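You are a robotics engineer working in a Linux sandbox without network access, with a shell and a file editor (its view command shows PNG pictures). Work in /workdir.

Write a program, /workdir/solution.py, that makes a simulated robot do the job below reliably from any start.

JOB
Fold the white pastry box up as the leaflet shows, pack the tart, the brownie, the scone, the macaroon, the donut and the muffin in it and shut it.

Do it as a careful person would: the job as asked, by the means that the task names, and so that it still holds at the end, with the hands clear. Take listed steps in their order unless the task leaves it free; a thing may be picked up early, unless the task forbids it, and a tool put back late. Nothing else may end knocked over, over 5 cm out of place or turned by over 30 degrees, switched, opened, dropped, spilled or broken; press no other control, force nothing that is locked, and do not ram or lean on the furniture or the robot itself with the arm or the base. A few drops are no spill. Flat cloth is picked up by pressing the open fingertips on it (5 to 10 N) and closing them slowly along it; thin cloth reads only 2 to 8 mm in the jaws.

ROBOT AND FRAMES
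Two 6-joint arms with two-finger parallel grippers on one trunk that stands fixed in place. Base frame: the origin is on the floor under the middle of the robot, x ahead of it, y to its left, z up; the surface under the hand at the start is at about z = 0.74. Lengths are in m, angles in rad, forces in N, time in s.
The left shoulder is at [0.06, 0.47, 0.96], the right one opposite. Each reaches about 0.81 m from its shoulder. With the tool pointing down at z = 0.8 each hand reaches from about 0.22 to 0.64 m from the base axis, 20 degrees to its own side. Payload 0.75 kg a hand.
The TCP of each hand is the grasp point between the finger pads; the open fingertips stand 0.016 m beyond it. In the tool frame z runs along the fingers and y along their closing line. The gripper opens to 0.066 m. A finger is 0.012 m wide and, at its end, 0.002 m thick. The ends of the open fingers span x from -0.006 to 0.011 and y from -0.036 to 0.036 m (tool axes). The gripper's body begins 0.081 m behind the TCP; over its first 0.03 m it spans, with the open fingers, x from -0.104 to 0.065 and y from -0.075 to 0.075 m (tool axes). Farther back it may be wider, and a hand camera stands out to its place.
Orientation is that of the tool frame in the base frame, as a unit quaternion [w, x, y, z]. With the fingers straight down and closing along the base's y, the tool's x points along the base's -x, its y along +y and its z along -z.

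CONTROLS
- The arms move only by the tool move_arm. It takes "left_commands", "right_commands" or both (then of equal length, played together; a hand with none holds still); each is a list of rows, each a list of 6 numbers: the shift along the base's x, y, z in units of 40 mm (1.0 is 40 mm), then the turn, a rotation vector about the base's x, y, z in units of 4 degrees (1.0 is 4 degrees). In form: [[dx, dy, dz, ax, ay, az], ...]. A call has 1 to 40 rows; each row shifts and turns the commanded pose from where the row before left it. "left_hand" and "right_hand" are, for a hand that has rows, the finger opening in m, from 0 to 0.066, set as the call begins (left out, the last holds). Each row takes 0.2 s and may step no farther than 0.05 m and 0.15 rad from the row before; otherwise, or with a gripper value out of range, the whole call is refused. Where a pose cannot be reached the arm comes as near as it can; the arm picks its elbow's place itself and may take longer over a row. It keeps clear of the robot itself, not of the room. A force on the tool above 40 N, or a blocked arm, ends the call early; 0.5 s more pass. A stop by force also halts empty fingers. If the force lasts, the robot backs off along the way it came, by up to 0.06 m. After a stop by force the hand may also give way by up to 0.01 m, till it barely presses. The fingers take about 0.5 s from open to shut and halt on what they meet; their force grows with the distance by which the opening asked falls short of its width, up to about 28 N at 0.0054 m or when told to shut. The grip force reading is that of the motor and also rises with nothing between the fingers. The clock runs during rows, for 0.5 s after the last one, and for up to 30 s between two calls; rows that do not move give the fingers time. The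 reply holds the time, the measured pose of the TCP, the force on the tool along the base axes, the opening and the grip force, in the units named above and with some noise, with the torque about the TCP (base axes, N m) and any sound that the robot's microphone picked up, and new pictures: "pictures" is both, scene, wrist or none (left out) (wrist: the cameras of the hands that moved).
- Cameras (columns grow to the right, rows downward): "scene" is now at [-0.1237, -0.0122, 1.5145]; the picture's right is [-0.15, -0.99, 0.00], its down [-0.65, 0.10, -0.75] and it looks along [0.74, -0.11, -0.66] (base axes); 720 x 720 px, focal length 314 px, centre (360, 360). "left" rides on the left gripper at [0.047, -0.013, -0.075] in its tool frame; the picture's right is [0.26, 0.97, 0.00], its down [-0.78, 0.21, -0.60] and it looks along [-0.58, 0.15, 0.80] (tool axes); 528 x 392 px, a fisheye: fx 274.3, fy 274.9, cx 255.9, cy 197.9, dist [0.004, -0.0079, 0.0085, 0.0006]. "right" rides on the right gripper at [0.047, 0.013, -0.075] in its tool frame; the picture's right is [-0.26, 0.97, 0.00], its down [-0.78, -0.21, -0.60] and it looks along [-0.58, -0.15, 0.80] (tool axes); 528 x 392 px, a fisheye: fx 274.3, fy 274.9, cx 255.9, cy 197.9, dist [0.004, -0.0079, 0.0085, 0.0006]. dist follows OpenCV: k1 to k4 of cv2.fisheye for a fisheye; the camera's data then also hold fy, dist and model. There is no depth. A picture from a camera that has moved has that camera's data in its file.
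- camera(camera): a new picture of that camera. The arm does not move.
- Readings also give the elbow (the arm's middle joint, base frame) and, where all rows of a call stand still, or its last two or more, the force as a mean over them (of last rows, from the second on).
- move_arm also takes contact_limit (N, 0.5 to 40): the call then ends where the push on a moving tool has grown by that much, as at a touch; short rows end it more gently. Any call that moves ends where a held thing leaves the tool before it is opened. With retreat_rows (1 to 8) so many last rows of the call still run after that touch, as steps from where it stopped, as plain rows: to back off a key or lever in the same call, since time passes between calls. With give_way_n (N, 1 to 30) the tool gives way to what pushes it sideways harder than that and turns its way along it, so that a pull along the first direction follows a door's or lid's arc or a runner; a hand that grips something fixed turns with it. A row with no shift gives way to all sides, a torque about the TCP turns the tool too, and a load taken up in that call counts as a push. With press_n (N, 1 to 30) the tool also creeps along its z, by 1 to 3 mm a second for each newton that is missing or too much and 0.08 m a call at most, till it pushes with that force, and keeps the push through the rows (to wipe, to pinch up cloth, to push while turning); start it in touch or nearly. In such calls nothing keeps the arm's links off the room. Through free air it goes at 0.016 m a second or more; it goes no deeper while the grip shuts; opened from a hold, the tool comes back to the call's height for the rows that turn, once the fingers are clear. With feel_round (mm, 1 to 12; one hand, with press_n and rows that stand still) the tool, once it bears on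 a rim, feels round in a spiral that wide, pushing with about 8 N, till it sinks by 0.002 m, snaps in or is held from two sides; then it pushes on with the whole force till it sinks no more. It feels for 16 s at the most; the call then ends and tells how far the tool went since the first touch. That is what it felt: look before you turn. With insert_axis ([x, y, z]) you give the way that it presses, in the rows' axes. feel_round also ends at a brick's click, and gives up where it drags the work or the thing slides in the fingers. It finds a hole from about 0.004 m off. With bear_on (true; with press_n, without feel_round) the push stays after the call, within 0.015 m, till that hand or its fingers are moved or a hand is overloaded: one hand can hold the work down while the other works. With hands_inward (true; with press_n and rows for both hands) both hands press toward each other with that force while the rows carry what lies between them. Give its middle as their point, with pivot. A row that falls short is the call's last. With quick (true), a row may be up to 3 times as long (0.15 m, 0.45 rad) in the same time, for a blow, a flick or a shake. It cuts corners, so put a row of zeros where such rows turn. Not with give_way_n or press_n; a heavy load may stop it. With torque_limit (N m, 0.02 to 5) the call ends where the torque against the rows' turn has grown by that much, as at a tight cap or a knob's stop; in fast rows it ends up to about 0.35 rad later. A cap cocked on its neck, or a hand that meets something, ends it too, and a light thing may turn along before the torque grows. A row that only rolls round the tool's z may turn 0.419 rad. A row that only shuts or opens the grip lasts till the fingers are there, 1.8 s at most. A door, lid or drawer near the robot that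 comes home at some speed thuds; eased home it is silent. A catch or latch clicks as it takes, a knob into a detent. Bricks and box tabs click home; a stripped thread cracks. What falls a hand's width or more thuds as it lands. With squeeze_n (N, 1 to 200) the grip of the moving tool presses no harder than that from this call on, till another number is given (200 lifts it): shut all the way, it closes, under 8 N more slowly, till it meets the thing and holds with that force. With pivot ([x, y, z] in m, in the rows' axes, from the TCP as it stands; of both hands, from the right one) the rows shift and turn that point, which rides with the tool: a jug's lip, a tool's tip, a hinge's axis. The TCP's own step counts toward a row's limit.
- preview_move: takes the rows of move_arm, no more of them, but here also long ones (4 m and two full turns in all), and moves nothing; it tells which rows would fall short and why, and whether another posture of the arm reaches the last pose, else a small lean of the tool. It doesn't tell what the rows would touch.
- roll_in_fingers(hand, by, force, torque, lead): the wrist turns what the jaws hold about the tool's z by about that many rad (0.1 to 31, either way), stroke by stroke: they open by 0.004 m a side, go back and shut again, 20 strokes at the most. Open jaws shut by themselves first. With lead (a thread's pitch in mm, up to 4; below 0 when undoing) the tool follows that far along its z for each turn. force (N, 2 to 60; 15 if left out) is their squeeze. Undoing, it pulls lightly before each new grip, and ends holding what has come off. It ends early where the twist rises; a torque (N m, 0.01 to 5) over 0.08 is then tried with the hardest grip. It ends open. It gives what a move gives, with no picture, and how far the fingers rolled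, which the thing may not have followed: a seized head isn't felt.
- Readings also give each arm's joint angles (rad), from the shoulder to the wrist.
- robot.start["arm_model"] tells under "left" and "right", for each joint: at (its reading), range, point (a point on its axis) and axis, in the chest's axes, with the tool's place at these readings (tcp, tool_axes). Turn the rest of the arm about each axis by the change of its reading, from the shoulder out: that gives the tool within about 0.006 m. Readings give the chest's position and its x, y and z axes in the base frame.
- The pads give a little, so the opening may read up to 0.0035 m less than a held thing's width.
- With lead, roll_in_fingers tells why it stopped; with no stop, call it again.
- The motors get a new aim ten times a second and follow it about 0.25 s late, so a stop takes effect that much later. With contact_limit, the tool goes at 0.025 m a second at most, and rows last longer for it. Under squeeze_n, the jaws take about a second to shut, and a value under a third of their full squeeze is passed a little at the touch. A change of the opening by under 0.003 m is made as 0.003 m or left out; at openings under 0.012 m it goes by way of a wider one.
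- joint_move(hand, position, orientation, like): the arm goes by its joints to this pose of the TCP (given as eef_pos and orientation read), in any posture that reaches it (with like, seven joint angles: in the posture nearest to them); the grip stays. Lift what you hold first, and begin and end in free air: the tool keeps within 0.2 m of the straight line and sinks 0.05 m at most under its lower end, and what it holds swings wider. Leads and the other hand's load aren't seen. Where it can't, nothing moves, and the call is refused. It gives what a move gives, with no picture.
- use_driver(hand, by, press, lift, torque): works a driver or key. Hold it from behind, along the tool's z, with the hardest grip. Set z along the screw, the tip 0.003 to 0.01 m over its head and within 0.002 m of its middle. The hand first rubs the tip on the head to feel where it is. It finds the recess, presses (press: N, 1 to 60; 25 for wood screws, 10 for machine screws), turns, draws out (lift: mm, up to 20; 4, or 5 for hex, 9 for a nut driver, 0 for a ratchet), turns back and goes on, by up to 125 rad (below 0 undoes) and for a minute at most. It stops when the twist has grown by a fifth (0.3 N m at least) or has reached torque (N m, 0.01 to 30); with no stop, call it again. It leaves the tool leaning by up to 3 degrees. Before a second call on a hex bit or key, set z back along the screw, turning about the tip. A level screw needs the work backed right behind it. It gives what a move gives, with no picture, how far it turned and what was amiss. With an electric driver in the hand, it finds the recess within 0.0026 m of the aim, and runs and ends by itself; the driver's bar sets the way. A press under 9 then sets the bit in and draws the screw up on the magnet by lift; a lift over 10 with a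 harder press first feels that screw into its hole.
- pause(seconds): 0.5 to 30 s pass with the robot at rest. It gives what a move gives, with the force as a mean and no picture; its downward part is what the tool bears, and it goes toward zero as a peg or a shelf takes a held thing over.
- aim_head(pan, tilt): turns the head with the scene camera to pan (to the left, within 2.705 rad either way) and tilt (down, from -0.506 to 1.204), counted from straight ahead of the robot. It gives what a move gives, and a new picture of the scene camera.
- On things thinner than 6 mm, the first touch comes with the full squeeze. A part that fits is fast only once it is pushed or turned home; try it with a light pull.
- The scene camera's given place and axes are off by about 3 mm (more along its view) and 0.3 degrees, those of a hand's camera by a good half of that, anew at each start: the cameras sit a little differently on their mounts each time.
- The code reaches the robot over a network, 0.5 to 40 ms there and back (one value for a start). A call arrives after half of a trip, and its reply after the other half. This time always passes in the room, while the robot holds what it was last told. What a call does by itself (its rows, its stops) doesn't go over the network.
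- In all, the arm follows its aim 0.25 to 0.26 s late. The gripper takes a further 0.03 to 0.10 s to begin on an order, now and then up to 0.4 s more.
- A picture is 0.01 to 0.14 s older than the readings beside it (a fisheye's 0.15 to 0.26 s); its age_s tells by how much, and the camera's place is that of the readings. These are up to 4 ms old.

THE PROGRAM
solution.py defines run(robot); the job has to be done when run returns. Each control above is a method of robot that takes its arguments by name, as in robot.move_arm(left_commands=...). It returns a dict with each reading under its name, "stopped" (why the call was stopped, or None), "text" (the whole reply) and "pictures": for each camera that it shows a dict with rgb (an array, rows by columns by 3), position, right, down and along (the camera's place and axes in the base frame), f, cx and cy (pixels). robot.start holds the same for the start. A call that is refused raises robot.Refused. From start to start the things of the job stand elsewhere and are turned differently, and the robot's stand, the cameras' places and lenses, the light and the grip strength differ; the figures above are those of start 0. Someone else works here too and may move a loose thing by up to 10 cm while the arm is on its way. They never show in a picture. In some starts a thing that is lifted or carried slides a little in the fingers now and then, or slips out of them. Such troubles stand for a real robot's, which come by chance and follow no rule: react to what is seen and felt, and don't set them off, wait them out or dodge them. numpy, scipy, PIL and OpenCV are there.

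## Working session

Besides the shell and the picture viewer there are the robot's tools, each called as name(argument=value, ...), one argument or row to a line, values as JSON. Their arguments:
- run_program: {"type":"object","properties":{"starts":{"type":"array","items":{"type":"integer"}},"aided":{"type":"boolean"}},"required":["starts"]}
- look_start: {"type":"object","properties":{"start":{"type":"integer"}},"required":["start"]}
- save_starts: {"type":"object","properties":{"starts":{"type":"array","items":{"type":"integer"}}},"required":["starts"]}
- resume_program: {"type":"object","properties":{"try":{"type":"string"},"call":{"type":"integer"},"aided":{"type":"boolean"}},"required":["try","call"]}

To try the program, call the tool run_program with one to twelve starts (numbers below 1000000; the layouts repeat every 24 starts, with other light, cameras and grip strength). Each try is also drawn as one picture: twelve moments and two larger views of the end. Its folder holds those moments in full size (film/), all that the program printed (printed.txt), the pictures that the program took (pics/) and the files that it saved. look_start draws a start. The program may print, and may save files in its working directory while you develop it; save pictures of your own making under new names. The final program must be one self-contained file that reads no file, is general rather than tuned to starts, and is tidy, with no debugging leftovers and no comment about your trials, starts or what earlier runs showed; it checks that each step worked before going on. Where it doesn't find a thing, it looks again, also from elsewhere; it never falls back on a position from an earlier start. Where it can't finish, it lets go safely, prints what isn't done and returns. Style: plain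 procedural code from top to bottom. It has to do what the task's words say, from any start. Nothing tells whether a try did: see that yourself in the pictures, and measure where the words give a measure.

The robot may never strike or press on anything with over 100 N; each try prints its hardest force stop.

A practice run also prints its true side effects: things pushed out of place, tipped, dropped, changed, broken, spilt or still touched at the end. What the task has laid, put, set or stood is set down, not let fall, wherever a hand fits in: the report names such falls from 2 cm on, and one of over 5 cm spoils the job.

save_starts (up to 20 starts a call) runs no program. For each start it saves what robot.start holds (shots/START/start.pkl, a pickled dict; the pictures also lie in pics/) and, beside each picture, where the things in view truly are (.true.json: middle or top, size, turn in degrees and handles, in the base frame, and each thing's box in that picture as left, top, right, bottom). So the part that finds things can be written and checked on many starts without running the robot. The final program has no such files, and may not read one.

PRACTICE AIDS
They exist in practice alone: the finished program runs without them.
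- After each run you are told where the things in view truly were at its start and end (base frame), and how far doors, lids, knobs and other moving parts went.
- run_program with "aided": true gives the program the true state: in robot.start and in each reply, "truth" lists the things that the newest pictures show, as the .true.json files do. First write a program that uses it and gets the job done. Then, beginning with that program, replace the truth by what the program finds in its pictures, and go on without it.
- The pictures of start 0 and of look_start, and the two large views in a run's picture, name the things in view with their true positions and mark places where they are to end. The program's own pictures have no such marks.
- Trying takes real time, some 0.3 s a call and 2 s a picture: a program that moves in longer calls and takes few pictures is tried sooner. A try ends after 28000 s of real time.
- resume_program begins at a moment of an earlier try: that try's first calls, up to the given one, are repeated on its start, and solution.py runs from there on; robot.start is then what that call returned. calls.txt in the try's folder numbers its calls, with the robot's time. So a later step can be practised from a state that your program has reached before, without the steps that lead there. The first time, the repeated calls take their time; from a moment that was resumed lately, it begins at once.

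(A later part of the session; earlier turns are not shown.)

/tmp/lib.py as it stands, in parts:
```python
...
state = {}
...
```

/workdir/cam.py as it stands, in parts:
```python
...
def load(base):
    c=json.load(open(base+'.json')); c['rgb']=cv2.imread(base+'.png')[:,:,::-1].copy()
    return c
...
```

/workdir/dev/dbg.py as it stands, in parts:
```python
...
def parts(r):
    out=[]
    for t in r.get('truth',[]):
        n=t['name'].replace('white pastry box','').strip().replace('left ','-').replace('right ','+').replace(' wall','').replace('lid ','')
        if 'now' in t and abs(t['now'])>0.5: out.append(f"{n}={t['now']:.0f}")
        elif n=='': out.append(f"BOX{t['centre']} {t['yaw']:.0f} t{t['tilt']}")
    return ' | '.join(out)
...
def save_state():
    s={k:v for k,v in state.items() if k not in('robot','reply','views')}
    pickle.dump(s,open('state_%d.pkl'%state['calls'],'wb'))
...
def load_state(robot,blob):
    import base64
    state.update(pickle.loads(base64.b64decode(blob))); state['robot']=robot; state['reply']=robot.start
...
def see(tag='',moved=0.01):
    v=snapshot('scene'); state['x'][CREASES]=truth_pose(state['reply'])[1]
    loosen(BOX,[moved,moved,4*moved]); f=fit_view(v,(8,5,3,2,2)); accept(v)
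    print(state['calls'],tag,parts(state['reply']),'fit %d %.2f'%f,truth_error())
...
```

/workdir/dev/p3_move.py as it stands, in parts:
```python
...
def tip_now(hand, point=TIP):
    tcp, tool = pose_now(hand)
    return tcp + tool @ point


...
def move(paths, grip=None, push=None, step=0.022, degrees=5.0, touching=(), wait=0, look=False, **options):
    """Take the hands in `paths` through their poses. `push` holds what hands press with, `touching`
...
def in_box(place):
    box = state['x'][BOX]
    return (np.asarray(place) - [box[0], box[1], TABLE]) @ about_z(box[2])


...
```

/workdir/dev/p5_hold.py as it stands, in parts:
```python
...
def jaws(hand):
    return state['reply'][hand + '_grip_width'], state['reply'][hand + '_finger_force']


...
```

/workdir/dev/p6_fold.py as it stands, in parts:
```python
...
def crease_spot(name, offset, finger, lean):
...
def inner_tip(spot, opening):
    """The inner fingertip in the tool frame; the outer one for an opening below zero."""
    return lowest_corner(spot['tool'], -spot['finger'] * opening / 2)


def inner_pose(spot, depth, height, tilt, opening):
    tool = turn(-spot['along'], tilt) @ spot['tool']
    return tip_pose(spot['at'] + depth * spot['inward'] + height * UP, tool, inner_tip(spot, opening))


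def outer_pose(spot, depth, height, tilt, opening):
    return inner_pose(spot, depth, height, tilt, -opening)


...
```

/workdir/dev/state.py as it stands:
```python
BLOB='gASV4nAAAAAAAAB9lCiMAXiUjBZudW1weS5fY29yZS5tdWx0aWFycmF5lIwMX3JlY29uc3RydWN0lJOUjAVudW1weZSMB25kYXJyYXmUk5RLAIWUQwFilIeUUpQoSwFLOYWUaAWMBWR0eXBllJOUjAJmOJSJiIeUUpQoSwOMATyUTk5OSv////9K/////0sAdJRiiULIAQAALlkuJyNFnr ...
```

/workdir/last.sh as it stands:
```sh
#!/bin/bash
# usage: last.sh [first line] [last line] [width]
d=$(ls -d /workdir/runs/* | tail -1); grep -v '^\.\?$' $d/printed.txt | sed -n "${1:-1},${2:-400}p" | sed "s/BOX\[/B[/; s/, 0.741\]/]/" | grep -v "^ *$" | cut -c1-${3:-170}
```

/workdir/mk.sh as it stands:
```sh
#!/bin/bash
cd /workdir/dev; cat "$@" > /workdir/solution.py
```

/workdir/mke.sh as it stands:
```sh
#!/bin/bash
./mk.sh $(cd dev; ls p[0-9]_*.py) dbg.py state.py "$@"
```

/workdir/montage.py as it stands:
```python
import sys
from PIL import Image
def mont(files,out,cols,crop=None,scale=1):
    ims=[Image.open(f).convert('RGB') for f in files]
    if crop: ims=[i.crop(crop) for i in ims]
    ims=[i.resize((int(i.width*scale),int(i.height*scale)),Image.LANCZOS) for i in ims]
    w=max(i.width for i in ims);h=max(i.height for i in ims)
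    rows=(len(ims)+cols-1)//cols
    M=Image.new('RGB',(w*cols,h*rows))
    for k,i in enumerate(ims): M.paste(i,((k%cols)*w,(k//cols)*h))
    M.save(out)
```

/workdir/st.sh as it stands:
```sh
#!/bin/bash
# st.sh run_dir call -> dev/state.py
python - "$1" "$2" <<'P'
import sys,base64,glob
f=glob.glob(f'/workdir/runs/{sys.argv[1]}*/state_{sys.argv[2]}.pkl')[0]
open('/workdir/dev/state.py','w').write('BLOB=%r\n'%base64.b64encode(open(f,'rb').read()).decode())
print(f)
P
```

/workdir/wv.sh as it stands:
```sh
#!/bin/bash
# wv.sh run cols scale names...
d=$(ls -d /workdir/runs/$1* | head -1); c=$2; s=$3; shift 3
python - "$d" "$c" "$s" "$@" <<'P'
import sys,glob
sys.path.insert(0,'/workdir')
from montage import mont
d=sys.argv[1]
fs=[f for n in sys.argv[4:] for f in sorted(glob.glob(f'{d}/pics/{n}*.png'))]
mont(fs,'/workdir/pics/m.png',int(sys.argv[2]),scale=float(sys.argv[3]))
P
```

```bash
cd /workdir && cat dev/p6_fold.py dev/dbg.py
```

```text
# ---------------------------------------------------------------- working at a crease
# A spot is a place on a crease with a way to stand over it: the jaws close across the crease, `finger`
# is the outer one, and the tool leans along the crease. Depths run inward from the crease, heights up
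# from the table; a tilt leans the hand's body inward.

WIDTH = {'side': WALL, 'wing': 0.043, 'flap': 0.044, 'front': WALL, 'top': 0.054}


def crease_spot(name, offset, finger, lean):
    _, crease, reach, _ = PANELS[name]
    inward = -box_way(*reach)
    along = np.cross(inward, UP)
    tool = turn(inward, lean) @ tool_axes(np.arctan2(along[1], along[0]) + (np.pi if finger > 0 else 0))
    return {'name': name, 'at': box_point(*crease) + offset * along, 'inward': inward, 'along': along, 'tool': tool,
            'finger': finger, 'width': WIDTH[name.rstrip('+-')]}


def inner_tip(spot, opening):
    """The inner fingertip in the tool frame; the outer one for an opening below zero."""
    return lowest_corner(spot['tool'], -spot['finger'] * opening / 2)


def inner_pose(spot, depth, height, tilt, opening):
    tool = turn(-spot['along'], tilt) @ spot['tool']
    return tip_pose(spot['at'] + depth * spot['inward'] + height * UP, tool, inner_tip(spot, opening))


def outer_pose(spot, depth, height, tilt, opening):
    return inner_pose(spot, depth, height, tilt, -opening)


def tip_heights(hand, spot):
    """Heights of the inner and the outer fingertip over the table."""
    return np.array([tip_now(hand, inner_tip(spot, s * jaws(hand)[0]))[2] - TABLE for s in (1, -1)])


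def tip_depth(hand, spot):
    return (tip_now(hand, inner_tip(spot, jaws(hand)[0])) - spot['at']) @ spot['inward']


def pin(hand, spot, depth, height, tilt, opening, force, share=1.0, **options):
    """Press with the inner fingertip, which bears `share` of the force; the outer one bears the rest."""
    point = inner_tip(spot, (2 * share - 1) * opening)
    options = dict({'step': 0.004, 'degrees': 4.0}, **options)
    return move({hand: [inner_pose(spot, depth, height, tilt, opening)]}, push={hand: pressing(force, point)}, **options)


def land(hand, spot, depth):
    """Set the outer fingertip on the table with the inner one just over the card, `depth` inside the crease."""
    aim = depth
    for _ in range(3):
        move({hand: [inner_pose(spot, aim, 0.012, -4.5, OPEN)]}, step=0.004)
        pin(hand, spot, aim, 0.0045, -4.5, OPEN, 10, share=0, wait=1)
        error = tip_depth(hand, spot) - depth
        print('   land',rep(hand,spot,''))
        if abs(error) < 0.0013:
            break
        aim -= 0.8 * error
    return aim


def feel_level(hand, spot, depth):
    """Heights at which the inner fingertip meets the card and the outer one the table."""
    outer = tip_heights(hand, spot)[1]
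    pin(hand, spot, depth, CARD, 0.5, OPEN, 10, degrees=2, wait=1)
    return np.array([tip_heights(hand, spot)[0], outer])


def pinch_up(hand, spot, depth, touch, gap, tilts):
    """Pin the floor with the inner fingertip, catch the wall's edge with the outer one and tilt the hand.
    Returns the angle at which the wall was last felt between the fingers."""
    tilt = -np.degrees((touch[0] - touch[1] - gap) / OPEN) - 0.2
    for _ in range(3):
        pin(hand, spot, depth, touch[0], tilt, OPEN, 20, share=0.7 if gap else 0.5, degrees=1, wait=1)
        error = np.diff(tip_heights(hand, spot) - touch)[0] - gap
        if abs(error) < 0.0003 + gap:
            break
        tilt -= 1.3 * np.degrees(error / OPEN)
    print('   pinned',rep(hand,spot,''))
    shift_aim(hand, np.outer([1, 1, 1, 1, 0, 0], 0.001 * spot['inward']), squeeze_n=7, **{hand + '_hand': 0.03 if gap else spot['width']})
    print('   closed',rep(hand,spot,''))
    depth, reached = tip_depth(hand, spot), 0.0
    for tilt in tilts:
        pin(hand, spot, depth + 0.002, touch[0], tilt, jaws(hand)[0], 18, degrees=5)
        opening, force = jaws(hand)
        print('   tilt',tilt,rep(hand,spot,''))
        if force < 2.5 or opening < spot['width'] - 0.002:
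            break
        reached = np.degrees(np.arcsin(min((tip_heights(hand, spot)[1] - touch[1] + 2 * gap) / spot['width'], 1)))
    move({hand: [inner_pose(spot, depth, 0.008, tilt, jaws(hand)[0])]}, touching=(hand,), step=0.004, wait=1)
    move({hand: [inner_pose(spot, 0.006, 0.016, 0, OPEN)]}, grip={hand: OPEN}, squeeze_n=200, look=True)
    return reached


def spring_back(degrees):
    """The angle a crease keeps after it was bent this far."""
    return max(0.0, 0.55 * (degrees - 12))


def plan_pinch(hand, name, tilts):
    def poses(*option):
        return [inner_pose(crease_spot(name, *option), 0.008, 0.0, tilt, OPEN) for tilt in (-4, *tilts)]

    return best_of(hand, product(np.arange(-0.08, 0.081, 0.02), (1, -1), (0, 6, -6, 12, -12)), poses,
                   lambda offset, finger, lean: (offset / 0.2) ** 2 + (lean / 12) ** 2)


def start_side(hand, name, tilts=(12, 22, 28), enough=30):
    """Pinch a side wall off the table till a fingertip fits under its edge."""
    option, trouble = plan_pinch(hand, name, tilts)
    print(name,option,trouble)
    depth, most, touch = OPEN - WIDTH[name.rstrip('+-')] - 0.0035, 0.0, None
    travel(hand, inner_pose(crease_spot(name, *option), depth, 0.018, -4.5, OPEN), grip={hand: OPEN}, squeeze_n=200, look=True)
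    for attempt in range(6):
        look_close(hand)
        spot = crease_spot(name, *option)
        if most < 17:
            aim = land(hand, spot, depth - 0.001 * (attempt % 3))
            touch = feel_level(hand, spot, aim)
            print('touch',touch*1000,rep(hand,spot,''))
            most = max(most, pinch_up(hand, spot, aim, touch, 0.0, (8, 14)))
        else:
            most = max(most, pinch_up(hand, spot, aim, touch, 0.001, tilts))
        creases = ('top', 'inner') if name == 'top' else (name,)
        for crease in creases:
            state['x'][CREASE[crease]] = np.radians(spring_back(most / len(creases)))
        print('  most',most,ang(name))
        if most > enough:
            break
    look_close(hand)
    return most


def sweep_pose(spot, angle, bite, tilt, opening):
    """The outer finger carries a flap at this angle, with the flap's edge `bite` above the fingertip."""
    angle, lean = np.radians(angle), np.radians(min(-tilt, 90 - angle))
    depth = -spot['width'] * np.cos(angle) + bite * np.sin(lean)
    return outer_pose(spot, depth, max(spot['width'] * np.sin(angle) - bite * np.cos(lean) + CARD, 0.002), tilt, opening)


SWEEP_OPENING = 0.03


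def plan_sweep(hand, name, offsets, tilts):
    def poses(offset, finger, lean, tilt):
        spot = crease_spot(name, offset, finger, lean)
        return [sweep_pose(spot, angle, 0.012, tilt, SWEEP_OPENING) for angle in (0, 90, 150)]

    option, trouble = best_of(hand, product(offsets, (1, -1), range(-40, 41, 10), tilts), poses,
                              lambda offset, finger, lean, tilt: ((offset - offsets[0]) / 0.15) ** 2 + (lean / 55) ** 2
                              + ((tilt - tilts[0]) / 25) ** 2, SWEEP_OPENING)
    print('sweep',name,option,trouble)
    return option[:3], option[3], poses(*option)


def press_flat(hand, spot, tilt, force=25, patience=10):
    """Bear on a flap that has been swept over till it lies nearly flat."""
    finger = inner_tip(spot, -SWEEP_OPENING)
    for _ in range(patience):
        height = tip_heights(hand, spot)[1]
        if height < 0.009:
            return True
        angle = 180 - np.degrees(np.arcsin(np.clip((height - 0.002) / 0.042, 0, 1)))
        move({hand: [sweep_pose(spot, angle + 3, 0.011, tilt, SWEEP_OPENING)]}, push={hand: pressing(force, finger)}, wait=8)
        print('   flat',rep(hand,spot,''),state['reply'][hand+'_ft_force'])
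    return False


def sweep_over(hand, spot, tilt, start):
    """Get the outer finger under a wall's edge, carry the wall over till it stops, and let it spring back."""
    finger, bite = inner_tip(spot, -SWEEP_OPENING), max(0.004, WALL * np.sin(np.radians(start)))
    tcp, tool = sweep_pose(spot, start, bite, tilt, SWEEP_OPENING)
    move({hand: [(tcp - 0.009 * spot['inward'], tool)]}, push={hand: pressing(2, finger)}, step=0.006, wait=1)
    move({hand: [(tcp, tool)]}, push={hand: pressing(5, finger, spot['inward'])}, step=0.003, wait=1)
    print('   under',rep(hand,spot,''))
    poses = [sweep_pose(spot, angle, bite + 0.002, tilt, SWEEP_OPENING) for angle in np.arange(start + 8, 60, 8)]
    move({hand: poses}, push={hand: pressing(4, finger, spot['inward'])}, step=0.012)
    poses = [sweep_pose(spot, angle, 0.014, tilt, SWEEP_OPENING) for angle in range(70, 161, 10)]
    move({hand: poses}, touching=(hand,), step=0.012)
    press_flat(hand, spot, tilt)
    move({hand: poses[-2::-1] + [raised(poses[0], 0.09)]}, touching=(hand,), step=0.015, look=True)


FRONT_HOLDS = [(x, -0.182) for x in (0, 0.03, -0.03, 0.06, -0.06)]


def fold_side(hand, name):
    option, tilt, poses = plan_sweep(hand, name, (0.0, 0.03, -0.03, 0.06, -0.06), (-18, -12))
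    hold_for(hand, poses, SWEEP_OPENING, FRONT_HOLDS)
    angle = np.degrees(state['x'][CREASE[name]])
    spot = crease_spot(name, *option)
    tcp, tool = sweep_pose(spot, angle, 0.0, tilt, SWEEP_OPENING)
    travel(hand, (tcp - 0.01 * spot['inward'] + 0.012 * UP, tool), grip={hand: SWEEP_OPENING}, look=True)
    look_close(hand)
    sweep_over(hand, crease_spot(name, *option), tilt, angle)
    return judge_crease(hand, name, (angle, 45, 79)) == 79


def ear_pose(name, flip, lean, angle, height=0.036, slant=4):
    """The jaws hold an ear, bent by this angle, near its free end; the side wall is held nearly upright."""
    end, inward = box_way(*PANELS[name][2]), -box_way(*PANELS[PANELS[name][0]][2])
    swing = turn(np.cross(inward, UP), slant) @ turn(np.cross(end, inward), angle)
    tool = tool_axes(np.arctan2(end[1], end[0]) + flip * np.pi, end, lean)
    hinge = box_point(0, 0, CARD) + EAR_Y * end - SIDE_X * inward
    return tip_pose(hinge + swing @ (0.04 * end + height * UP), swing @ tool)


def plan_ear(hand, name):
    return best_of(hand, product((0, 1), range(-20, 21, 5)),
                   lambda flip, lean: [ear_pose(name, flip, lean, angle) for angle in range(-30, 151, 30)],
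                   lambda flip, lean: (lean / 30) ** 2, 0.01)


def fold_ear(hand, name):
    option, trouble = plan_ear(hand, name)
    print('ear',name,option,trouble)
    hold_for(hand, [ear_pose(name, *option, angle) for angle in range(-30, 151, 30)], 0.02, FRONT_HOLDS)
    travel(hand, ear_pose(name, *option, -30, 0.07), grip={hand: 0.055}, squeeze_n=200, look=True)
    look_close(hand)
    move({hand: [ear_pose(name, *option, -30)]}, step=0.01)
    set_jaws(hand, 0.0, 200, 4)
    print('  grasp',jaws(hand))
    move({hand: [ear_pose(name, *option, angle) for angle in range(-24, 153, 8)]}, degrees=8.2, touching=(hand,), wait=2, look=True)
    print('  end',jaws(hand),parts(state['reply']))
    move({hand: [ear_pose(name, *option, angle, slant=(angle - 112) / 8) for angle in range(144, 79, -8)]}, degrees=8.2, touching=(hand,))
    set_jaws(hand, 0.025)
    move({hand: [ear_pose(name, *option, 80, 0.075, 0)]})
    state['x'][CREASE[name]] = np.radians(78)



FLOOR_HOLDS = [(x, y) for y in (0.02, 0.045, 0.07) for x in (0, 0.025, -0.025)]
RAISE_PATH = [(-0.088, 0.012), (-0.078, 0.035), (-0.06, 0.053), (-0.035, 0.064), (-0.012, 0.066)]
ROLL_PATH = [(-0.1, 0.046, -30, 0.02), (-0.08, 0.052, -30, 0.02), (-0.06, 0.072, -30, 0.02), (-0.036, 0.086, -30, 0.02), (-0.02, 0.09, -30, 0.046),
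             (0.0, 0.092, -30, 0.046), (0.019, 0.087, -30, 0.046), (0.031, 0.076, -30, 0.046), (0.0375, 0.064, -30, 0.046),
             (0.038, 0.054, -26, 0.045), (0.033, 0.039, -20, 0.038), (0.028, 0.032, -16, 0.032), (0.023, 0.027, -12, 0.026),
             (0.017, 0.023, -8, 0.02), (0.011, 0.021, -5, 0.013), (0.006, 0.02, -3, 0.007)]


def tipped_pose(sign, y, flip, lean, pitch, height=0.028):
    """The jaws hold a side wall while the box is tipped up about its front crease."""
    across, back = box_way(sign, 0), box_way(0, 1)
    slant, tip = turn(np.cross(UP, across), 0), turn(box_way(1, 0), pitch)
    tool = tip @ slant @ tool_axes(box_heading(90 + 180 * flip), -back, lean)
    return tip_pose(box_point(0, -END_Y) + tip @ ((END_Y + y) * back + SIDE_X * across + height * slant @ UP), tool)


def tip_front(most=45):
    """Crease the front wall: the right hand pins it while the left one tips the box up by a side wall."""
    def poses(*option):
        return [tipped_pose(*option, pitch) for pitch in (0, 15, 30, most)]

    option, trouble = best_of('left', product((-1, 1), (0.05, 0.03), (0, 1), (20, 10)), poses,
                              lambda sign, y, flip, lean: 0.1 * (lean < 20) + 0.1 * (y < 0.05), 0.01)
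    print('tip',option,trouble)
    hold_for('left', poses(*option), 0.01, [(x, -0.141) for x in (0, 0.01, -0.01)])
    travel('left', tipped_pose(*option, 0, 0.07), grip={'left': 0.04}, squeeze_n=200, look=True)
    look_close('left')
    move({'left': [tipped_pose(*option, 0)]}, step=0.01)
    set_jaws('left', 0.0, 200, 4)
    print('  grasp',jaws('left'))
    move({'left': [tipped_pose(*option, pitch) for pitch in range(5, most + 1, 5)]}, touching=('left',), step=0.014, wait=1, look=True)
    print(parts(state['reply']),jaws('left')); snapshot('scene')
    move({'left': [tipped_pose(*option, pitch) for pitch in range(most - 5, 19, -5)]}, touching=('left',), step=0.014)
    lift_off('right', 0.07)
    move({'left': [tipped_pose(*option, pitch) for pitch in range(15, -1, -5)]}, touching=('left',), step=0.014)
    set_jaws('left', 0.03)
    move({'left': [tipped_pose(*option, 0, 0.08)]})
    state['x'][CREASE['front']] = np.radians(spring_back(most))


def plan_front(poses, tilts, opening):
    option, trouble = best_of('right', product((0.0, 0.012, -0.012), (1, -1), range(-30, 31, 10), tilts),
                              lambda offset, finger, lean, tilt: poses(crease_spot('front', offset, finger, lean), tilt),
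                              lambda offset, finger, lean, tilt: (offset / 0.12) ** 2 + (lean / 55) ** 2 + ((tilt - tilts[0]) / 25) ** 2,
                              opening)
    print('front',option,trouble)
    return option[:3], option[3]


def raise_front():
    def poses(spot, tilt):
        return [outer_pose(spot, depth, height, tilt, SWEEP_OPENING) for depth, height in RAISE_PATH]

    option, tilt = plan_front(poses, (-25, -32), SWEEP_OPENING)
    spot = crease_spot('front', *option)
    hold_for('right', poses(spot, tilt), SWEEP_OPENING, FLOOR_HOLDS)
    travel('right', outer_pose(spot, -0.115, 0.04, tilt, SWEEP_OPENING), grip={'right': SWEEP_OPENING}, look=True)
    look_close('right')
    spot = crease_spot('front', *option)
    path, finger = poses(spot, tilt), inner_tip(spot, -SWEEP_OPENING)
    move({'right': [outer_pose(spot, -0.115, 0.012, tilt, SWEEP_OPENING), path[0]]}, step=0.008, touching=('right',))
    for p in path[1:]:
        move({'right': [p]}, push={'right': pressing(2, finger, spot['inward'])}, step=0.01, look=True)
        print(in_box(tip_now('right',finger))*1000,parts(state['reply']))
    move({'right': [outer_pose(spot, -0.03, 0.085, tilt, SWEEP_OPENING), outer_pose(spot, -0.06, 0.11, tilt, SWEEP_OPENING)]}, look=True)
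    print(parts(state['reply']))


def hook_pose(spot, angle, tilt, grasp=0.02, slope=None):
    """The jaws hold the inner wall, `grasp` from the top crease, while the front wall stands at `angle`."""
    top = spot['at'] + 0.054 * (np.sin(np.radians(angle)) * UP - np.cos(np.radians(angle)) * spot['inward'])
    outward = turn(-spot['along'], tilt if slope is None else slope) @ UP
    return tip_pose(top + grasp * outward, turn(-spot['along'], tilt) @ spot['tool'])


def hook_front(most=62):
    """Crease the wall's top: the left hand takes the inner wall by its faces and tilts it toward the lid."""
    angle = np.degrees(state['x'][CREASE['front']])
    option, trouble = best_of('left', product((0.0, 0.015, -0.015), (1, -1), range(-20, 21, 10)),
                              lambda *o: [hook_pose(crease_spot('front', *o), angle - 18, tilt) for tilt in (-15, 10, 35, most)],
                              lambda offset, finger, lean: (offset / 0.1) ** 2 + (lean / 40) ** 2, 0.01)
    print('hook',option,trouble)
    travel('left', hook_pose(crease_spot('front', *option), angle, -15, 0.065, angle - 180), height=0.11, grip={'left': 0.06}, squeeze_n=200, look=True)
    look_close('left')
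    spot = crease_spot('front', *option)
    move({'left': [hook_pose(spot, angle, -15, 0.022, angle - 185)]}, step=0.01)
    set_jaws('left', 0.0, 200, 5)
    print('  grasp',jaws('left'))
    for tilt in (10,35,most):
        move({'left': [hook_pose(spot, angle - 18, t) for t in np.linspace(tilt-20,tilt,5)]}, touching=('left',), degrees=6, look=True)
        print(jaws('left'),parts(state['reply']))
    move({'left': [hook_pose(spot, angle, tilt) for tilt in range(most - 7, 9, -7)]}, touching=('left',), degrees=7.1)
    set_jaws('left', 0.035)
    move({'left': [hook_pose(spot, angle, 10, 0.075)]})


def roll_front():
    def poses(spot, tilt):
        return [inner_pose(spot, *step) for step in ROLL_PATH]

    option, tilt = plan_front(poses, (-15,), 0.046)
    spot = crease_spot('front', *option)
    hold_for('right', poses(spot, tilt), 0.046, FLOOR_HOLDS)
    travel('right', inner_pose(spot, -0.11, 0.085, -30, 0.02), grip={'right': 0.02}, height=0.11, look=True)
    look_close('right')
    spot = crease_spot('front', *option)
    def show(): print(in_box(tip_now('right',inner_tip(spot,-jaws('right')[0])))*1000,in_box(tip_now('right',inner_tip(spot,jaws('right')[0])))[1:]*1000,jaws('right'),parts(state['reply']))
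    for pose, step in zip(poses(spot, tilt), ROLL_PATH):
        move({'right': [pose]}, grip={'right': step[3]}, push={'right': pressing(2.5, inner_tip(spot, step[3]), spot['inward'] if step[1] > 0.07 else -UP)}, step=0.008, look=True); show()
    save_state()
    move({'right': [pose]}, grip={'right': 0.0}, touching=('right',), wait=4, look=True); show()
    move({'right': [pose]}, grip={'right': 0.012}, touching=('right',), wait=2, look=True); show()
    move({'right': [pose]}, grip={'right': 0.03}, touching=('right',), wait=2, look=True); show()
import pickle, time
np.set_printoptions(linewidth=200, precision=1, suppress=True)
LOG = []
def parts(r):
    out=[]
    for t in r.get('truth',[]):
        n=t['name'].replace('white pastry box','').strip().replace('left ','-').replace('right ','+').replace(' wall','').replace('lid ','')
        if 'now' in t and abs(t['now'])>0.5: out.append(f"{n}={t['now']:.0f}")
        elif n=='': out.append(f"BOX{t['centre']} {t['yaw']:.0f} t{t['tilt']}")
    return ' | '.join(out)
_take=take_reply
def take_reply(reply):
    _take(reply); state['calls']=state.get('calls',0)+1
    if reply.get('pictures'): LOG.append((state['calls'],state.get('tag',''),reply,state['x'].copy(),state['cov'].copy()))
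    extra=[l for l in reply['text'].split('\n') if l and not l.startswith(('left_','right_','chest','head','time','left joints','right joints','stops so far','taken'))]
    if extra: print('  !!',state['calls'],[e[:150] for e in extra])
    return reply
def say(tag,hand,point=TIP):
    a=state['arm'][hand]; p,R=pose_now(hand); g=a['goal']; r=state['reply']
    print(state['calls'],tag,hand[0],'tip',in_box(p+R@point)*1000,'err',(p+R@point-g[0]-g[1]@point)@about_z(state['x'][BOX[2]])*1000,np.degrees(rotvec(R@g[1].T)),'F',np.array(r[hand+'_ft_force']).round(),'w%.1f/%.0f'%(r[hand+'_grip_width']*1000,r[hand+'_finger_force']),parts(r) if r.get('pictures') else '')
def dump():
    pickle.dump((LOG,state['mount']),open('log.pkl','wb'))
def save_state():
    s={k:v for k,v in state.items() if k not in('robot','reply','views')}
    pickle.dump(s,open('state_%d.pkl'%state['calls'],'wb'))
def view_pose(hand,target,heading,lean,height):
    way=np.array([np.cos(heading),np.sin(heading),0]); tool=tool_axes(heading,way,lean)
    down=np.radians(26+lean)
    cam=np.array([target[0],target[1],TABLE+height])-way*height*np.tan(down)
    return cam-tool@state['mount'][hand][0],tool
def setup(robot):
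    start_estimate(); start_arms(robot); state['calls']=0
    V={c:make_view(robot.start,c) for c in robot.start['pictures']}
    state['mount']={h:find_mount(V[h]) for h in HANDS}
    pose,sc=find_blank(V['scene']); reset(BOX,pose,[0.02,0.02,0.05])
    fit_view(V['scene'],(4,3,2,2)); accept(V['scene'])
    fit_view(V['left'],(12,8,5,3,2),rough_aim(V['left'])); accept(V['left'])
    for h in HANDS: fix_aim(h)
    for hand,looks in (('left',((0,0.1,-60,-10,0.26),(0,-0.05,-100,15,0.2),(0,0.05,0,-20,0.2),(0.0,0.2,20,0,0.2))),('right',((0,-0.08,80,15,0.24),(0,-0.1,40,25,0.19),(0,-0.13,110,25,0.17)))):
        for k,(x,y,hd,lean,ht) in enumerate(looks):
            move({hand:[view_pose(hand,box_point(x,y),np.radians(hd),lean,ht)]},look=True)
            v=make_view(state['reply'],hand)
            f=fit_view(v,(12,8,5,3,2),rough_aim(v) if k==0 else None); accept(v); say('cal %d %.2f'%f,hand)
        print(hand,state['x'][ARM[hand]]*1000,state['x'][BOX]*1000,state['arm'][hand]['trim'].T.ravel()*1000)
CALLS=[]
class Spy:
    def __init__(s,robot): s.r=robot; s.start=robot.start
    def __getattr__(s,name):
        f=getattr(s.r,name)
        def g(**k):
            r=f(**k); CALLS.append((name,k,{a:b for a,b in r.items() if a!='pictures'})); return r
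        return g
def dump_calls():
    pickle.dump(CALLS,open('calls.pkl','wb'))
def heights(h):
    p,R=pose_now(h); w=state['reply'][h+'_grip_width']
    return np.array([in_box(p+R@[x,s*w/2,0.016])[2] for s in (1,-1) for x in (-0.001,0.009)])*1000
TRUE_NAMES={'left side':'side-','right side':'side+','left front ear':'front ear-','right front ear':'front ear+','left back ear':'back ear-','right back ear':'back ear+','front wall':'front','wall top':'top','inner wall':'inner','back wall':'back','lid':'lid','left lid wing':'wing-','right lid wing':'wing+','lid flap':'flap'}
def true_box(r):
    T={t['name'].replace('white pastry box','').strip():t for t in r.get('truth',[])}
    if '' not in T: return None
    b=np.r_[T['']['centre'][:2],np.radians(T['']['yaw'])]
    return b
def follow_truth():
    r=state['reply']; b=true_box(r)
    if b is None: return
    if 'bias' not in state: state['bias']=state['x'][BOX]-b
    state['x'][BOX]=b+state['bias']
    for t in r['truth']:
        n=TRUE_NAMES.get(t['name'].replace('white pastry box','').strip())
        if n: state['x'][CREASE[n]]=np.radians(t['now'])
def load_state(robot,blob):
    import base64
    state.update(pickle.loads(base64.b64decode(blob))); state['robot']=robot; state['reply']=robot.start
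def peek(tag=''):
    v=snapshot('scene'); print(state['calls'],tag,parts(state['reply'])); follow_truth(); return v
NAMES={v:k for k,v in TRUE_NAMES.items()}
def ang(name):
    t=[t['now'] for t in state['reply'].get('truth',[]) if t['name'].replace('white pastry box','').strip()==NAMES[name]]
    return t[0] if t else -99
def rep(hand,spot,t):
    h=tip_heights(hand,spot)*1000; w,f=jaws(hand)
    tilt=np.degrees(np.arcsin((h[1]-h[0])/1000/max(w,0.003)).clip(-2,2))
    return '%s(D%.1f z%.1f/%.1f w%.1f f%.0f%s)'%(t,tip_depth(hand,spot)*1000,h[0],h[1],w*1000,f,' A=%.1f'%ang(spot['name']) if state['reply'].get('pictures') else '')
MIDS={'floor':(0,0),'front':(0,-0.1305),'top':(0,-0.159),'inner':(0,-0.187),'back':(0,0.1305),'lid':(0,0.2575),'flap':(0,0.3805)}
for _s,_t in ((1,'+'),(-1,'-')): MIDS.update({'side'+_t:(_s*0.127,0),'front ear'+_t:(_s*0.127,-0.1315),'back ear'+_t:(_s*0.127,0.131),'wing'+_t:(_s*0.119,0.2575)})
def follow_truth():
    r=state['reply']; b=true_box(r); seen={}
    for t in r.get('truth',[]):
        k=t['name'].replace('white pastry box','').strip(); n='floor' if k=='' else TRUE_NAMES.get(k)
        if n: seen[n]=t['centre']
        if n and n!='floor': state['x'][CREASE[n]]=np.radians(t['now'])
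    if b is None: return
    def res(p):
        fr=panel_frames(p,state['x'][CREASES])
        return np.r_[np.concatenate([(fr[n][0]@[*MIDS[n],0]+fr[n][1]-c)[:2] for n,c in seen.items()]),(p[2]-b[2])*0.1]
    b=least_squares(res,b,loss='soft_l1',f_scale=0.001).x
    if 'bias' not in state: state['bias']=state['x'][BOX]-b
    state['x'][BOX]=b+state['bias']
def peek2():
    snapshot('scene'); return state['reply']

def truth_pose(r):
    b=true_box(r); seen={}; A=state['x'][CREASES].copy()
    for t in r.get('truth',[]):
        k=t['name'].replace('white pastry box','').strip(); n='floor' if k=='' else TRUE_NAMES.get(k)
        if n: seen[n]=t['centre']
        if n and n!='floor': A[HINGES.index(n)]=np.radians(t['now'])
    if b is None: return None,A
    def res(p):
        fr=panel_frames(p,A)
        return np.r_[np.concatenate([(fr[n][0]@[*MIDS[n],0]+fr[n][1]-c)[:2] for n,c in seen.items()]),(p[2]-b[2])*0.1]
    return least_squares(res,b,loss='soft_l1',f_scale=0.001).x,A
def truth_error():
    b,A=truth_pose(state['reply'])
    return None if b is None else (state['x'][BOX]-b)*1000
def see(tag='',moved=0.01):
    v=snapshot('scene'); state['x'][CREASES]=truth_pose(state['reply'])[1]
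    loosen(BOX,[moved,moved,4*moved]); f=fit_view(v,(8,5,3,2,2)); accept(v)
    print(state['calls'],tag,parts(state['reply']),'fit %d %.2f'%f,truth_error())
def shift(hand,target):
    target=np.array(target)
    for k in range(3):
        d=np.r_[target[:2]-state['x'][BOX[:2]],0.1*(target[2]-state['x'][BOX[2]])]
        if np.abs(d).max()<0.012: break
        hold(hand,plan_hold(hand,[(0,0),(0,0.03)])[0],10); slide_box(hand,target); lift_off(hand,0.07); see()

def resync():
    for h in HANDS:
        state['arm'][h]['trim'][:]=0; state['arm'][h]['doubt']=np.tile(np.diag([0.004 ** 2, 0.002 ** 2]), (6, 1, 1)); state['arm'][h]['doubt'][1, 1, 1] = 0.004 ** 2
        forget_aim(h); fix_aim(h)
        g=state['arm'][h]['goal']
        for d in (0.02,0.005,0.02): move({h:[(g[0]+d*UP+[d/2,0,0],g[1])]})
```

```bash
cd /workdir && ./last.sh 1 60 200; ls runs/052_start5 runs/052_start5/pics | head -60; tail -25 runs/052_start5/calls.txt | cut -c1-160; cat dev/e18.py
```

```text
218  B[0.417, 0.154] -5 t0 | +side=92 | -side=84 | +front ear=91 | -front ear=78 | front=35 | -back ear=78 | wall top=1 | +back ear=78 fit 357 0.96 [-0.1  5.7 11.8]
front (-0.012, 1, -30, -15) 1.0280625886026384
   hold [-0.6 23.3 18. ] 0.01968260975618299 0.052401252006444125
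   look 101 0.73 step [ 0.9  2.6 -3.5] vs truth [0.7 8.7 8.3]
[ -12.3 -221.8   36. ] [-204.6   46.1] (0.02, 0.1) B[0.417, 0.154] -5 t0 | inner=1 | wall top=1 | front=35 | -side=84 | +side=92 | -back ear=78 | +back ear=78
[  -9.9 -203.4   44.6] [-186.7   54.3] (0.0194, 0.1) B[0.418, 0.155] -5 t0 | inner=12 | wall top=12 | front=29 | -side=84 | +side=92 | -back ear=78 | +back ear=78
[ -13.6 -179.1   62.6] [-161.8   72.7] (0.02, 0.1) B[0.418, 0.155] -5 t0 | inner=6 | wall top=8 | front=53 | -front ear=82 | -side=83 | +side=92 | -back ear=78
[ -13.7 -153.2   78.2] [-136.    88.4] (0.02, 0.1) B[0.418, 0.155] -5 t0 | inner=5 | wall top=8 | front=68 | -front ear=86 | -side=83 | +side=92 | -back ear=78
[ -11.  -160.5   69.6] [-121.   93.] (0.0459, 0.1) B[0.418, 0.155] -5 t0 | inner=5 | wall top=8 | front=76 | -front ear=87 | -side=83 | +side=92 | -back ear=78
[ -12.3 -141.1   71.3] [-101.7   94.8] (0.0459, 0.1) B[0.418, 0.155] -5 t0 | inner=5 | wall top=8 | front=88 | -front ear=89 | -side=83 | +side=92 | -back ear=78
[ -12.5 -123.2   65.6] [-84.   88.8] (0.0456, 0.0) B[0.418, 0.155] -5 t0 | inner=14 | wall top=19 | front=91 | -front ear=92 | -side=83 | +side=92 | -back ear=78
[ -11.9 -109.7   57.4] [-70.6  80.8] (0.0456, 0.0) B[0.418, 0.155] -5 t0 | inner=15 | wall top=39 | front=91 | -front ear=94 | -side=83 | +front ear=91 | +side=92
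[ -11.7 -104.9   45.8] [-64.9  69.3] (0.0464, 1.7) B[0.418, 0.155] -5 t0 | inner=16 | wall top=54 | front=90 | -front ear=95 | +front ear=93 | -side=84 | +side=92
[ -11.5 -106.7   35.8] [-65.3  56.5] (0.0462, 0.8) B[0.418, 0.155] -5 t0 | wall top=75 | inner=16 | front=89 | -front ear=93 | +front ear=91 | -side=87 | +side=92
[ -11.2 -105.9   28.4] [-70.1  41.9] (0.0383, 0.2) B[0.418, 0.155] -5 t0 | wall top=98 | inner=15 | front=90 | -front ear=92 | +front ear=90 | -side=90 | -back ear=78
[ -11.3 -104.6   28.4] [-75.1  37.2] (0.0308, 1.4) B[0.418, 0.155] -5 t0 | wall top=103 | inner=21 | front=90 | -front ear=90 | +front ear=90 | -side=90 | -back ear=78
[ -11.1 -104.5   28.5] [-80.3  33.9] (0.0248, 2.9) B[0.418, 0.155] -5 t0 | wall top=103 | inner=33 | front=90 | -front ear=90 | +front ear=90 | -side=90 | -back ear=78
  !! 235 ['stopped in row 2 (right hand): the held thing left the tool; the commanded pose is now the measured one']
[ -10.6 -104.    27.2] [-85.3  30.1] (0.0189, 3.3) B[0.418, 0.155] -5 t0 | wall top=102 | front=90 | inner=48 | -front ear=90 | +front ear=90 | -side=90 | -back ear=78
[  -9.2 -103.2   28. ] [-89.3  29.5] (0.014, 4.3) B[0.419, 0.156] -4 t0 | wall top=101 | front=90 | inner=60 | -front ear=90 | +front ear=90 | -side=90 | +side=91
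[ -11.  -104.2   28.4] [-91.2  29.4] (0.013, 31.2) B[0.418, 0.155] -5 t0 | wall top=102 | front=90 | inner=60 | -front ear=90 | +front ear=90 | -side=90 | +side=91
[ -10.9 -104.4   28.4] [-91.7  29.4] (0.0127, 30.9) B[0.418, 0.155] -5 t0 | wall top=102 | front=90 | inner=60 | -front ear=90 | +front ear=90 | -side=90 | +side=91
[ -10.9 -104.8   28.4] [-91.3  29.2] (0.0135, 5.3) B[0.418, 0.155] -5 t0 | wall top=101 | front=90 | inner=61 | -front ear=90 | +front ear=90 | -side=90 | +side=91
[ -12.9 -117.6   18.4] [-87.7  20. ] (0.03, 0.9) B[0.418, 0.155] -5 t0 | front=89 | inner=62 | wall top=100 | -front ear=90 | +front ear=90 | -side=90 | +side=91
241  B[0.418, 0.155] -5 t0 | front=89 | inner=62 | wall top=100 | -front ear=90 | +front ear=90 | -side=90 | +side=91 | -back ear=78 | +back ear=78 fit 245 0.97 [-0.   6.4 11.5]
runs/052_start5:
calls.txt
film
film.png
pics
printed.txt
solution.py
state_218.pkl
state_237.pkl
state_241.pkl

runs/052_start5/pics:
244_scene.json
244_scene.png
263_scene.json
263_scene.png
266_right.json
266_right.png
267_right.json
267_right.png
268_right.json
268_right.png
269_right.json
269_right.png
270_right.json
270_right.png
271_right.json
271_right.png
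273_right.json
273_right.png
274_right.json
274_right.png
275_right.json
275_right.png
276_right.json
276_right.png
277_right.json
277_right.png
278_right.json
278_right.png
279_right.json
279_right.png
280_right.json
280_right.png
281_right.json
281_right.png
282_right.json
282_right.png
283_right.json
283_right.png
284_right.json
284_right.png
285_right.json
285_right.png
286_right.json
286_right.png
287_scene.json
287_scene.png
217 392.0 s move_arm
218 392.0 s camera
219 397.1 s move_arm
220 398.5 s move_arm
221 405.2 s move_arm
222 407.4 s move_arm
223 408.7 s move_arm
224 410.2 s move_arm
225 411.8 s move_arm
226 412.7 s move_arm
227 414.0 s move_arm
228 415.4 s move_arm
229 416.7 s move_arm
230 417.8 s move_arm
231 418.9 s move_arm
232 420.1 s move_arm
233 421.0 s move_arm
234 422.4 s move_arm
235 423.7 s move_arm
236 424.8 s move_arm
237 425.7 s move_arm
238 427.4 s move_arm
239 428.8 s move_arm
240 430.1 s move_arm
241 430.1 s camera
def run(robot):
    load_state(robot,BLOB); lift_off('left',0.07); travel('right',rest_pose('right'),height=0.14); resync()
    state['x'][CREASE['front']]=np.radians(38)
    shift('left',(0.41,0.155,0.0)); save_state()
    roll_front(); see(); save_state()
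    print(' '*3500)
```

```bash
cd /workdir && ./wv.sh 052 2 1.0 277 281 283 286
```

```text
(no output)
```

View /workdir/pics/m.png

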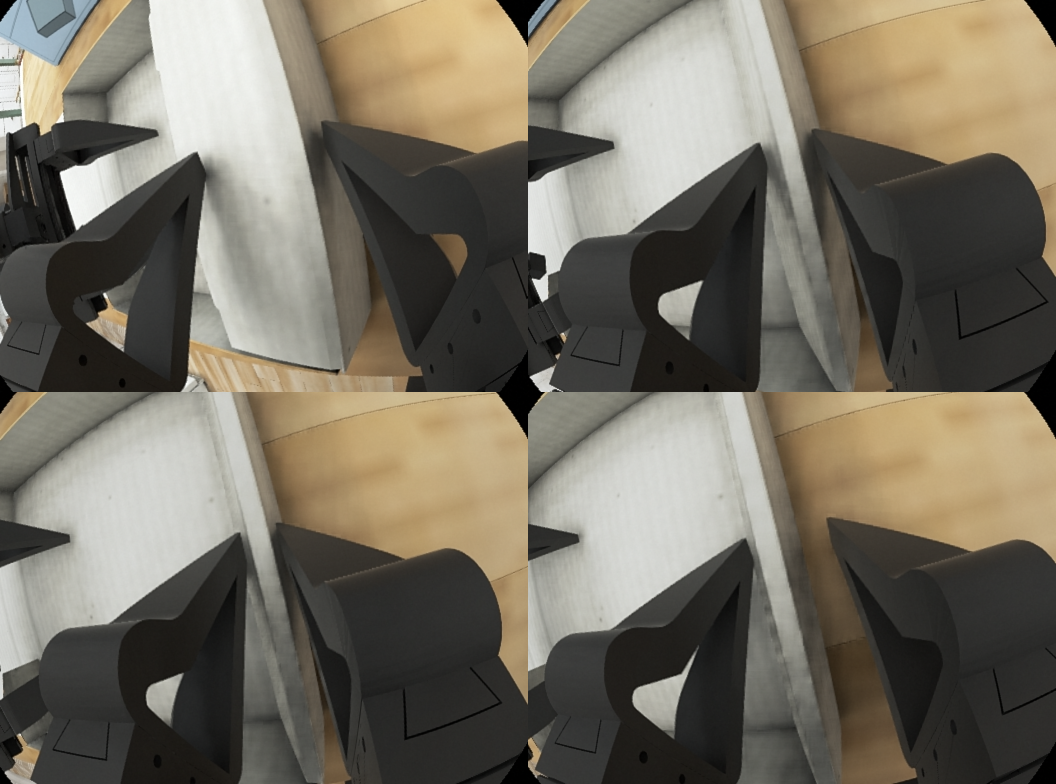

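```bash
cd /workdir && python -c "
import json,glob
t=json.load(open(glob.glob('shots/5/pics/*scene.true.json')[0]))
for x in t['things']:
    if 'box' in x['name']: print({k:v for k,v in x.items() if k not in ('box_px','pixels')})
" | cut -c1-330; ./st.sh 052 241; cat > dev/e18.py <<'E'
def run(robot):
    load_state(robot,BLOB)
    spot = crease_spot('front', -0.012, 1, -30)
    def show(): print(in_box(tip_now('right',inner_tip(spot,-jaws('right')[0])))*1000,in_box(tip_now('right',inner_tip(spot,jaws('right')[0])))[1:]*1000,jaws('right'),state['reply']['right_ft_force'],parts(state['reply']))
    move({'right':[inner_pose(spot,0.024,0.012,-3,0.03)]},touching=('right',),step=0.004,look=True); show()
    move({'right':[inner_pose(spot,0.024,0.005,-3,0.03)]},touching=('right',),step=0.004,look=True); show()
    for w in (0.02,0.012,0.0):
        move({'right':[outer_pose(spot,-0.002,0.005,-3,w)]},grip={'right':w},touching=('right',),wait=4,look=True); show()
    move({'right':[outer_pose(spot,-0.012,0.008,-3,0.05)]},grip={'right':0.05},touching=('right',),wait=4,look=True); show()
    print(state['sounds']); see(); save_state()
    print(' '*3500)
E
./mke.sh e18.py
```

```text
{'name': 'white pastry box', 'centre': [0.415, 0.226, 0.741], 'size': [0.202, 0.209, 0.002], 'yaw': -4.0, 'tilt': 0, 'foot_top_z': [0.74, 0.742], 'box': [270, 284, 344, 339]}
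{'name': 'white pastry box inside', 'top': [0.415, 0.227, 0.742], 'size': [0.176, 0.176], 'yaw': -4.0}
{'name': 'white pastry box left front ear', 'centre': [0.28, 0.103, 0.741], 'handles': [[0.289, 0.08, 0.741]], 'moves': 'turns', 'axis': [-1.0, 0.07, 0.0], 'pivot': [0.281, 0.132, 0.741], 'now': -0.0, 'shut_open': [90.0, 0.0], 'box': [330, 340, 351, 355]}
{'name': 'white pastry box front wall', 'centre': [0.406, 0.095, 0.741], 'moves': 'turns', 'axis': [-1.0, 0.07, 0.0], 'pivot': [0.408, 0.121, 0.741], 'now': -0.0, 'shut_open': [90.0, 0.0], 'box': [334, 290, 359, 342]}
{'name': 'white pastry box wall top', 'centre': [0.405, 0.067, 0.741], 'moves': 'turns', 'axis': [-1.0, 0.07, 0.0], 'pivot': [0.405, 0.07, 0.741], 'now': -0.0, 'shut_open': [90.0, 0.0], 'box': [350, 293, 360, 341]}
{'name': 'white pastry box inner wall', 'centre': [0.403, 0.039, 0.741], 'handles': [[0.401, 0.021, 0.741]], 'moves': 'turns', 'axis': [-1.0, 0.07, 0.0], 'pivot': [0.404, 0.065, 0.741], 'now': -0.0, 'shut_open': [90.0, 0.0], 'box': [351, 293, 375, 342]}
{'name': 'white pastry box left side', 'centre': [0.288, 0.234, 0.741], 'moves': 'turns', 'axis': [0.07, 1.0, 0.0], 'pivot': [0.315, 0.233, 0.741], 'now': 0.0, 'shut_open': [90.0, 0.0], 'box': [266, 331, 333, 353]}
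{'name': 'white pastry box right front ear', 'centre': [0.533, 0.086, 0.741], 'handles': [[0.527, 0.064, 0.741]], 'moves': 'turns', 'axis': [-1.0, 0.07, 0.0], 'pivot': [0.536, 0.115, 0.741], 'now': -0.0, 'shut_open': [90.0, 0.0], 'box': [344, 280, 362, 292]}
{'name': 'white pastry box right side', 'centre': [0.542, 0.217, 0.741], 'moves': 'turns', 'axis': [-0.07, -1.0, 0.0], 'pivot': [0.516, 0.219, 0.741], 'now': 0.0, 'shut_open': [90.0, 0.0], 'box': [288, 273, 346, 290]}
{'name': 'white pastry box left back ear', 'centre': [0.298, 0.364, 0.741], 'handles': [[0.31, 0.384, 0.741]], 'moves': 'turns', 'axis': [1.0, -0.07, 0.0], 'pivot': [0.295, 0.336, 0.741], 'now': 0.0, 'shut_open': [90.0, 0.0], 'box': [250, 330, 270, 345]}
/workdir/runs/052_start5/state_241.pkl
```

resume_program(
  try="052_start5",
  call=241,
  aided=true,
)

```text
start 5: the program ran to its end; ended at 440 s after 7 calls; force stops 0; side effects: none; picture: runs/053_start5/film.png
truly, at the start (base frame, m): white pastry box middle [0.415, 0.226, 0.741], turned -4.0 degrees; tart middle [0.314, -0.241, 0.751], turned -155.0 degrees; white pastry box inside top [0.415, 0.227, 0.742], turned -4.0 degrees; brownie middle [0.333, -0.323, 0.751], turned -35.0 degrees; scone middle [0.337, -0.135, 0.753], turned -80.0 degrees; macaroon middle [0.547, -0.065, 0.754], turned -7.0 degrees; donut middle [0.428, -0.306, 0.75], turned 150.0 degrees; muffin middle [0.493, -0.182, 0.755], turned 65.0 degrees; white pastry box left front ear middle [0.28, 0.103, 0.741], turned to -0.0 degrees (shut 90.0, open 0.0); white pastry box front wall middle [0.406, 0.095, 0.741], turned to -0.0 degrees (shut 90.0, open 0.0); white pastry box wall top middle [0.405, 0.067, 0.741], turned to -0.0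 degrees (shut 90.0, open 0.0); white pastry box inner wall middle [0.403, 0.039, 0.741], turned to -0.0 degrees (shut 90.0, open 0.0); white pastry box left side middle [0.288, 0.234, 0.741], turned to 0.0 degrees (shut 90.0, open 0.0); white pastry box right front ear middle [0.533, 0.086, 0.741], turned to -0.0 degrees (shut 90.0, open 0.0); white pastry box right side middle [0.542, 0.217, 0.741], turned to 0.0 degrees (shut 90.0, open 0.0); white pastry box left back ear middle [0.298, 0.364, 0.741], turned to 0.0 degrees (shut 90.0, open 0.0)
truly, at the end (base frame, m): white pastry box middle [0.418, 0.147, 0.741], turned -5.0 degrees; tart middle [0.314, -0.241, 0.751], turned -155.0 degrees; white pastry box inside top [0.418, 0.148, 0.742], turned -5.0 degrees; scone middle [0.337, -0.135, 0.753], turned -80.0 degrees; macaroon middle [0.547, -0.065, 0.754], turned -7.0 degrees; muffin middle [0.493, -0.182, 0.755], turned 65.0 degrees; white pastry box inner wall middle [0.409, 0.048, 0.769], turned to 105.2 degrees (shut 90.0, open 0.0); white pastry box front wall middle [0.408, 0.043, 0.767], turned to 89.6 degrees (shut 90.0, open 0.0); white pastry box wall top middle [0.408, 0.045, 0.794], turned to 73.5 degrees (shut 90.0, open 0.0); white pastry box left front ear middle [0.337, 0.052, 0.767], turned to 89.6 degrees (shut 90.0, open 0.0); white pastry box right front ear middle [0.479, 0.039, 0.766], turned to 89.6 degrees (shut 90.0, open 0.0); white pastry box back wall middle [0.43, 0.277, 0.741], turned to -0.0 degrees (shut 90.0, open 0.0); white pastry box left back ear middle [0.354, 0.262, 0.767], turned to 77.9 degrees (shut 90.0, open 0.0); white pastry box left side middle [0.317, 0.156, 0.767], turned to 90.4 degrees (shut 90.0, open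 0.0); white pastry box right back ear middle [0.5, 0.248, 0.766], turned to 78.1 degrees (shut 90.0, open 0.0); white pastry box right side middle [0.518, 0.138, 0.767], turned to 91.4 degrees (shut 90.0, open 0.0)
truly, parts that move: white pastry box left front ear turns from 90 (shut) to 0 (open) degrees: -0 at the start, -0 to 95.4 on the way, 89.6 at the end; white pastry box front wall turns from 90 (shut) to 0 (open) degrees: -0 at the start, -0 to 90.6 on the way, 89.6 at the end; white pastry box wall top turns from 90 (shut) to 0 (open) degrees: -0 at the start, -0 to 102.9 on the way, 73.5 at the end; white pastry box inner wall turns from 90 (shut) to 0 (open) degrees: -0 at the start, -0 to 105.2 on the way, 105.2 at the end; white pastry box left side turns from 90 (shut) to 0 (open) degrees: 0 at the start, 0 to 90.4 on the way, 90.4 at the end; white pastry box right front ear turns from 90 (shut) to 0 (open) degrees: -0 at the start, -0 to 93 on the way, 89.6 at the end; white pastry box right side turns from 90 (shut) to 0 (open) degrees: 0 at the start, 0 to 91.6 on the way, 91.4 at the end; white pastry box left back ear turns from 90 (shut) to 0 (open) degrees: 0 at the start, 0 to 78.1 on the way, 77.9 at the end
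```

```bash
cd /workdir && ./last.sh 1 60 220
```

```text
[ -12.7 -109.4    9.9] [-79.7  11.4] (0.0297, 0.2) [-4.5, -9.9, 4.5] B[0.418, 0.155] -5 t0 | inner=59 | front=89 | wall top=99 | -front ear=90 | +front ear=90 | -side=90 | +side=91 | -back ear=78 | +back ear=78
[ -11.6 -109.2    1.5] [-79.6   3. ] (0.0297, 0.2) [-8.1, -18.1, 5.1] B[0.418, 0.155] -5 t0 | inner=61 | front=89 | wall top=99 | -front ear=90 | +front ear=90 | -side=90 | -back ear=78 | +side=91 | +back ear=78
[ -12.9 -107.3    2.9] [-86.5   4. ] (0.0208, 3.3) [6.4, 18.6, -7.5] B[0.418, 0.151, 0.742] -5 t0 | inner=64 | front=89 | wall top=99 | -front ear=90 | +front ear=90 | -side=90 | -back ear=78 | +side=91 | +back ear=78
[ -12.8 -107.2    4.7] [-94.    5.4] (0.0132, 7.5) [8.0, 21.3, -6.9] B[0.418, 0.151, 0.742] -5 t1 | front=89 | inner=93 | wall top=79 | -front ear=90 | +front ear=90 | -side=90 | back=1 | -back ear=78 | +side=91 | +back 
[ -12.3 -110.5    3.6] [-104.8    3.8] (0.0057, 21.7) [7.8, 19.3, -6.8] B[0.418, 0.148, 0.742] -5 t0 | front=90 | inner=105 | wall top=75 | -front ear=90 | +front ear=90 | -side=90 | -back ear=78 | +back ear=78 | +side=9
[ -12.9 -116.1    7.2] [-66.2   9.6] (0.05, 0.0) [-7.3, -17.4, 3.9] B[0.418, 0.147] -5 t0 | inner=105 | front=90 | wall top=74 | -front ear=90 | +front ear=90 | -back ear=78 | -side=90 | +back ear=78 | +side=91
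248  B[0.418, 0.147] -5 t0 | inner=105 | front=90 | wall top=74 | -front ear=90 | +front ear=90 | -back ear=78 | -side=90 | +back ear=78 | +side=91 fit 231 0.92 [-0.3  6.6 11.6]
```

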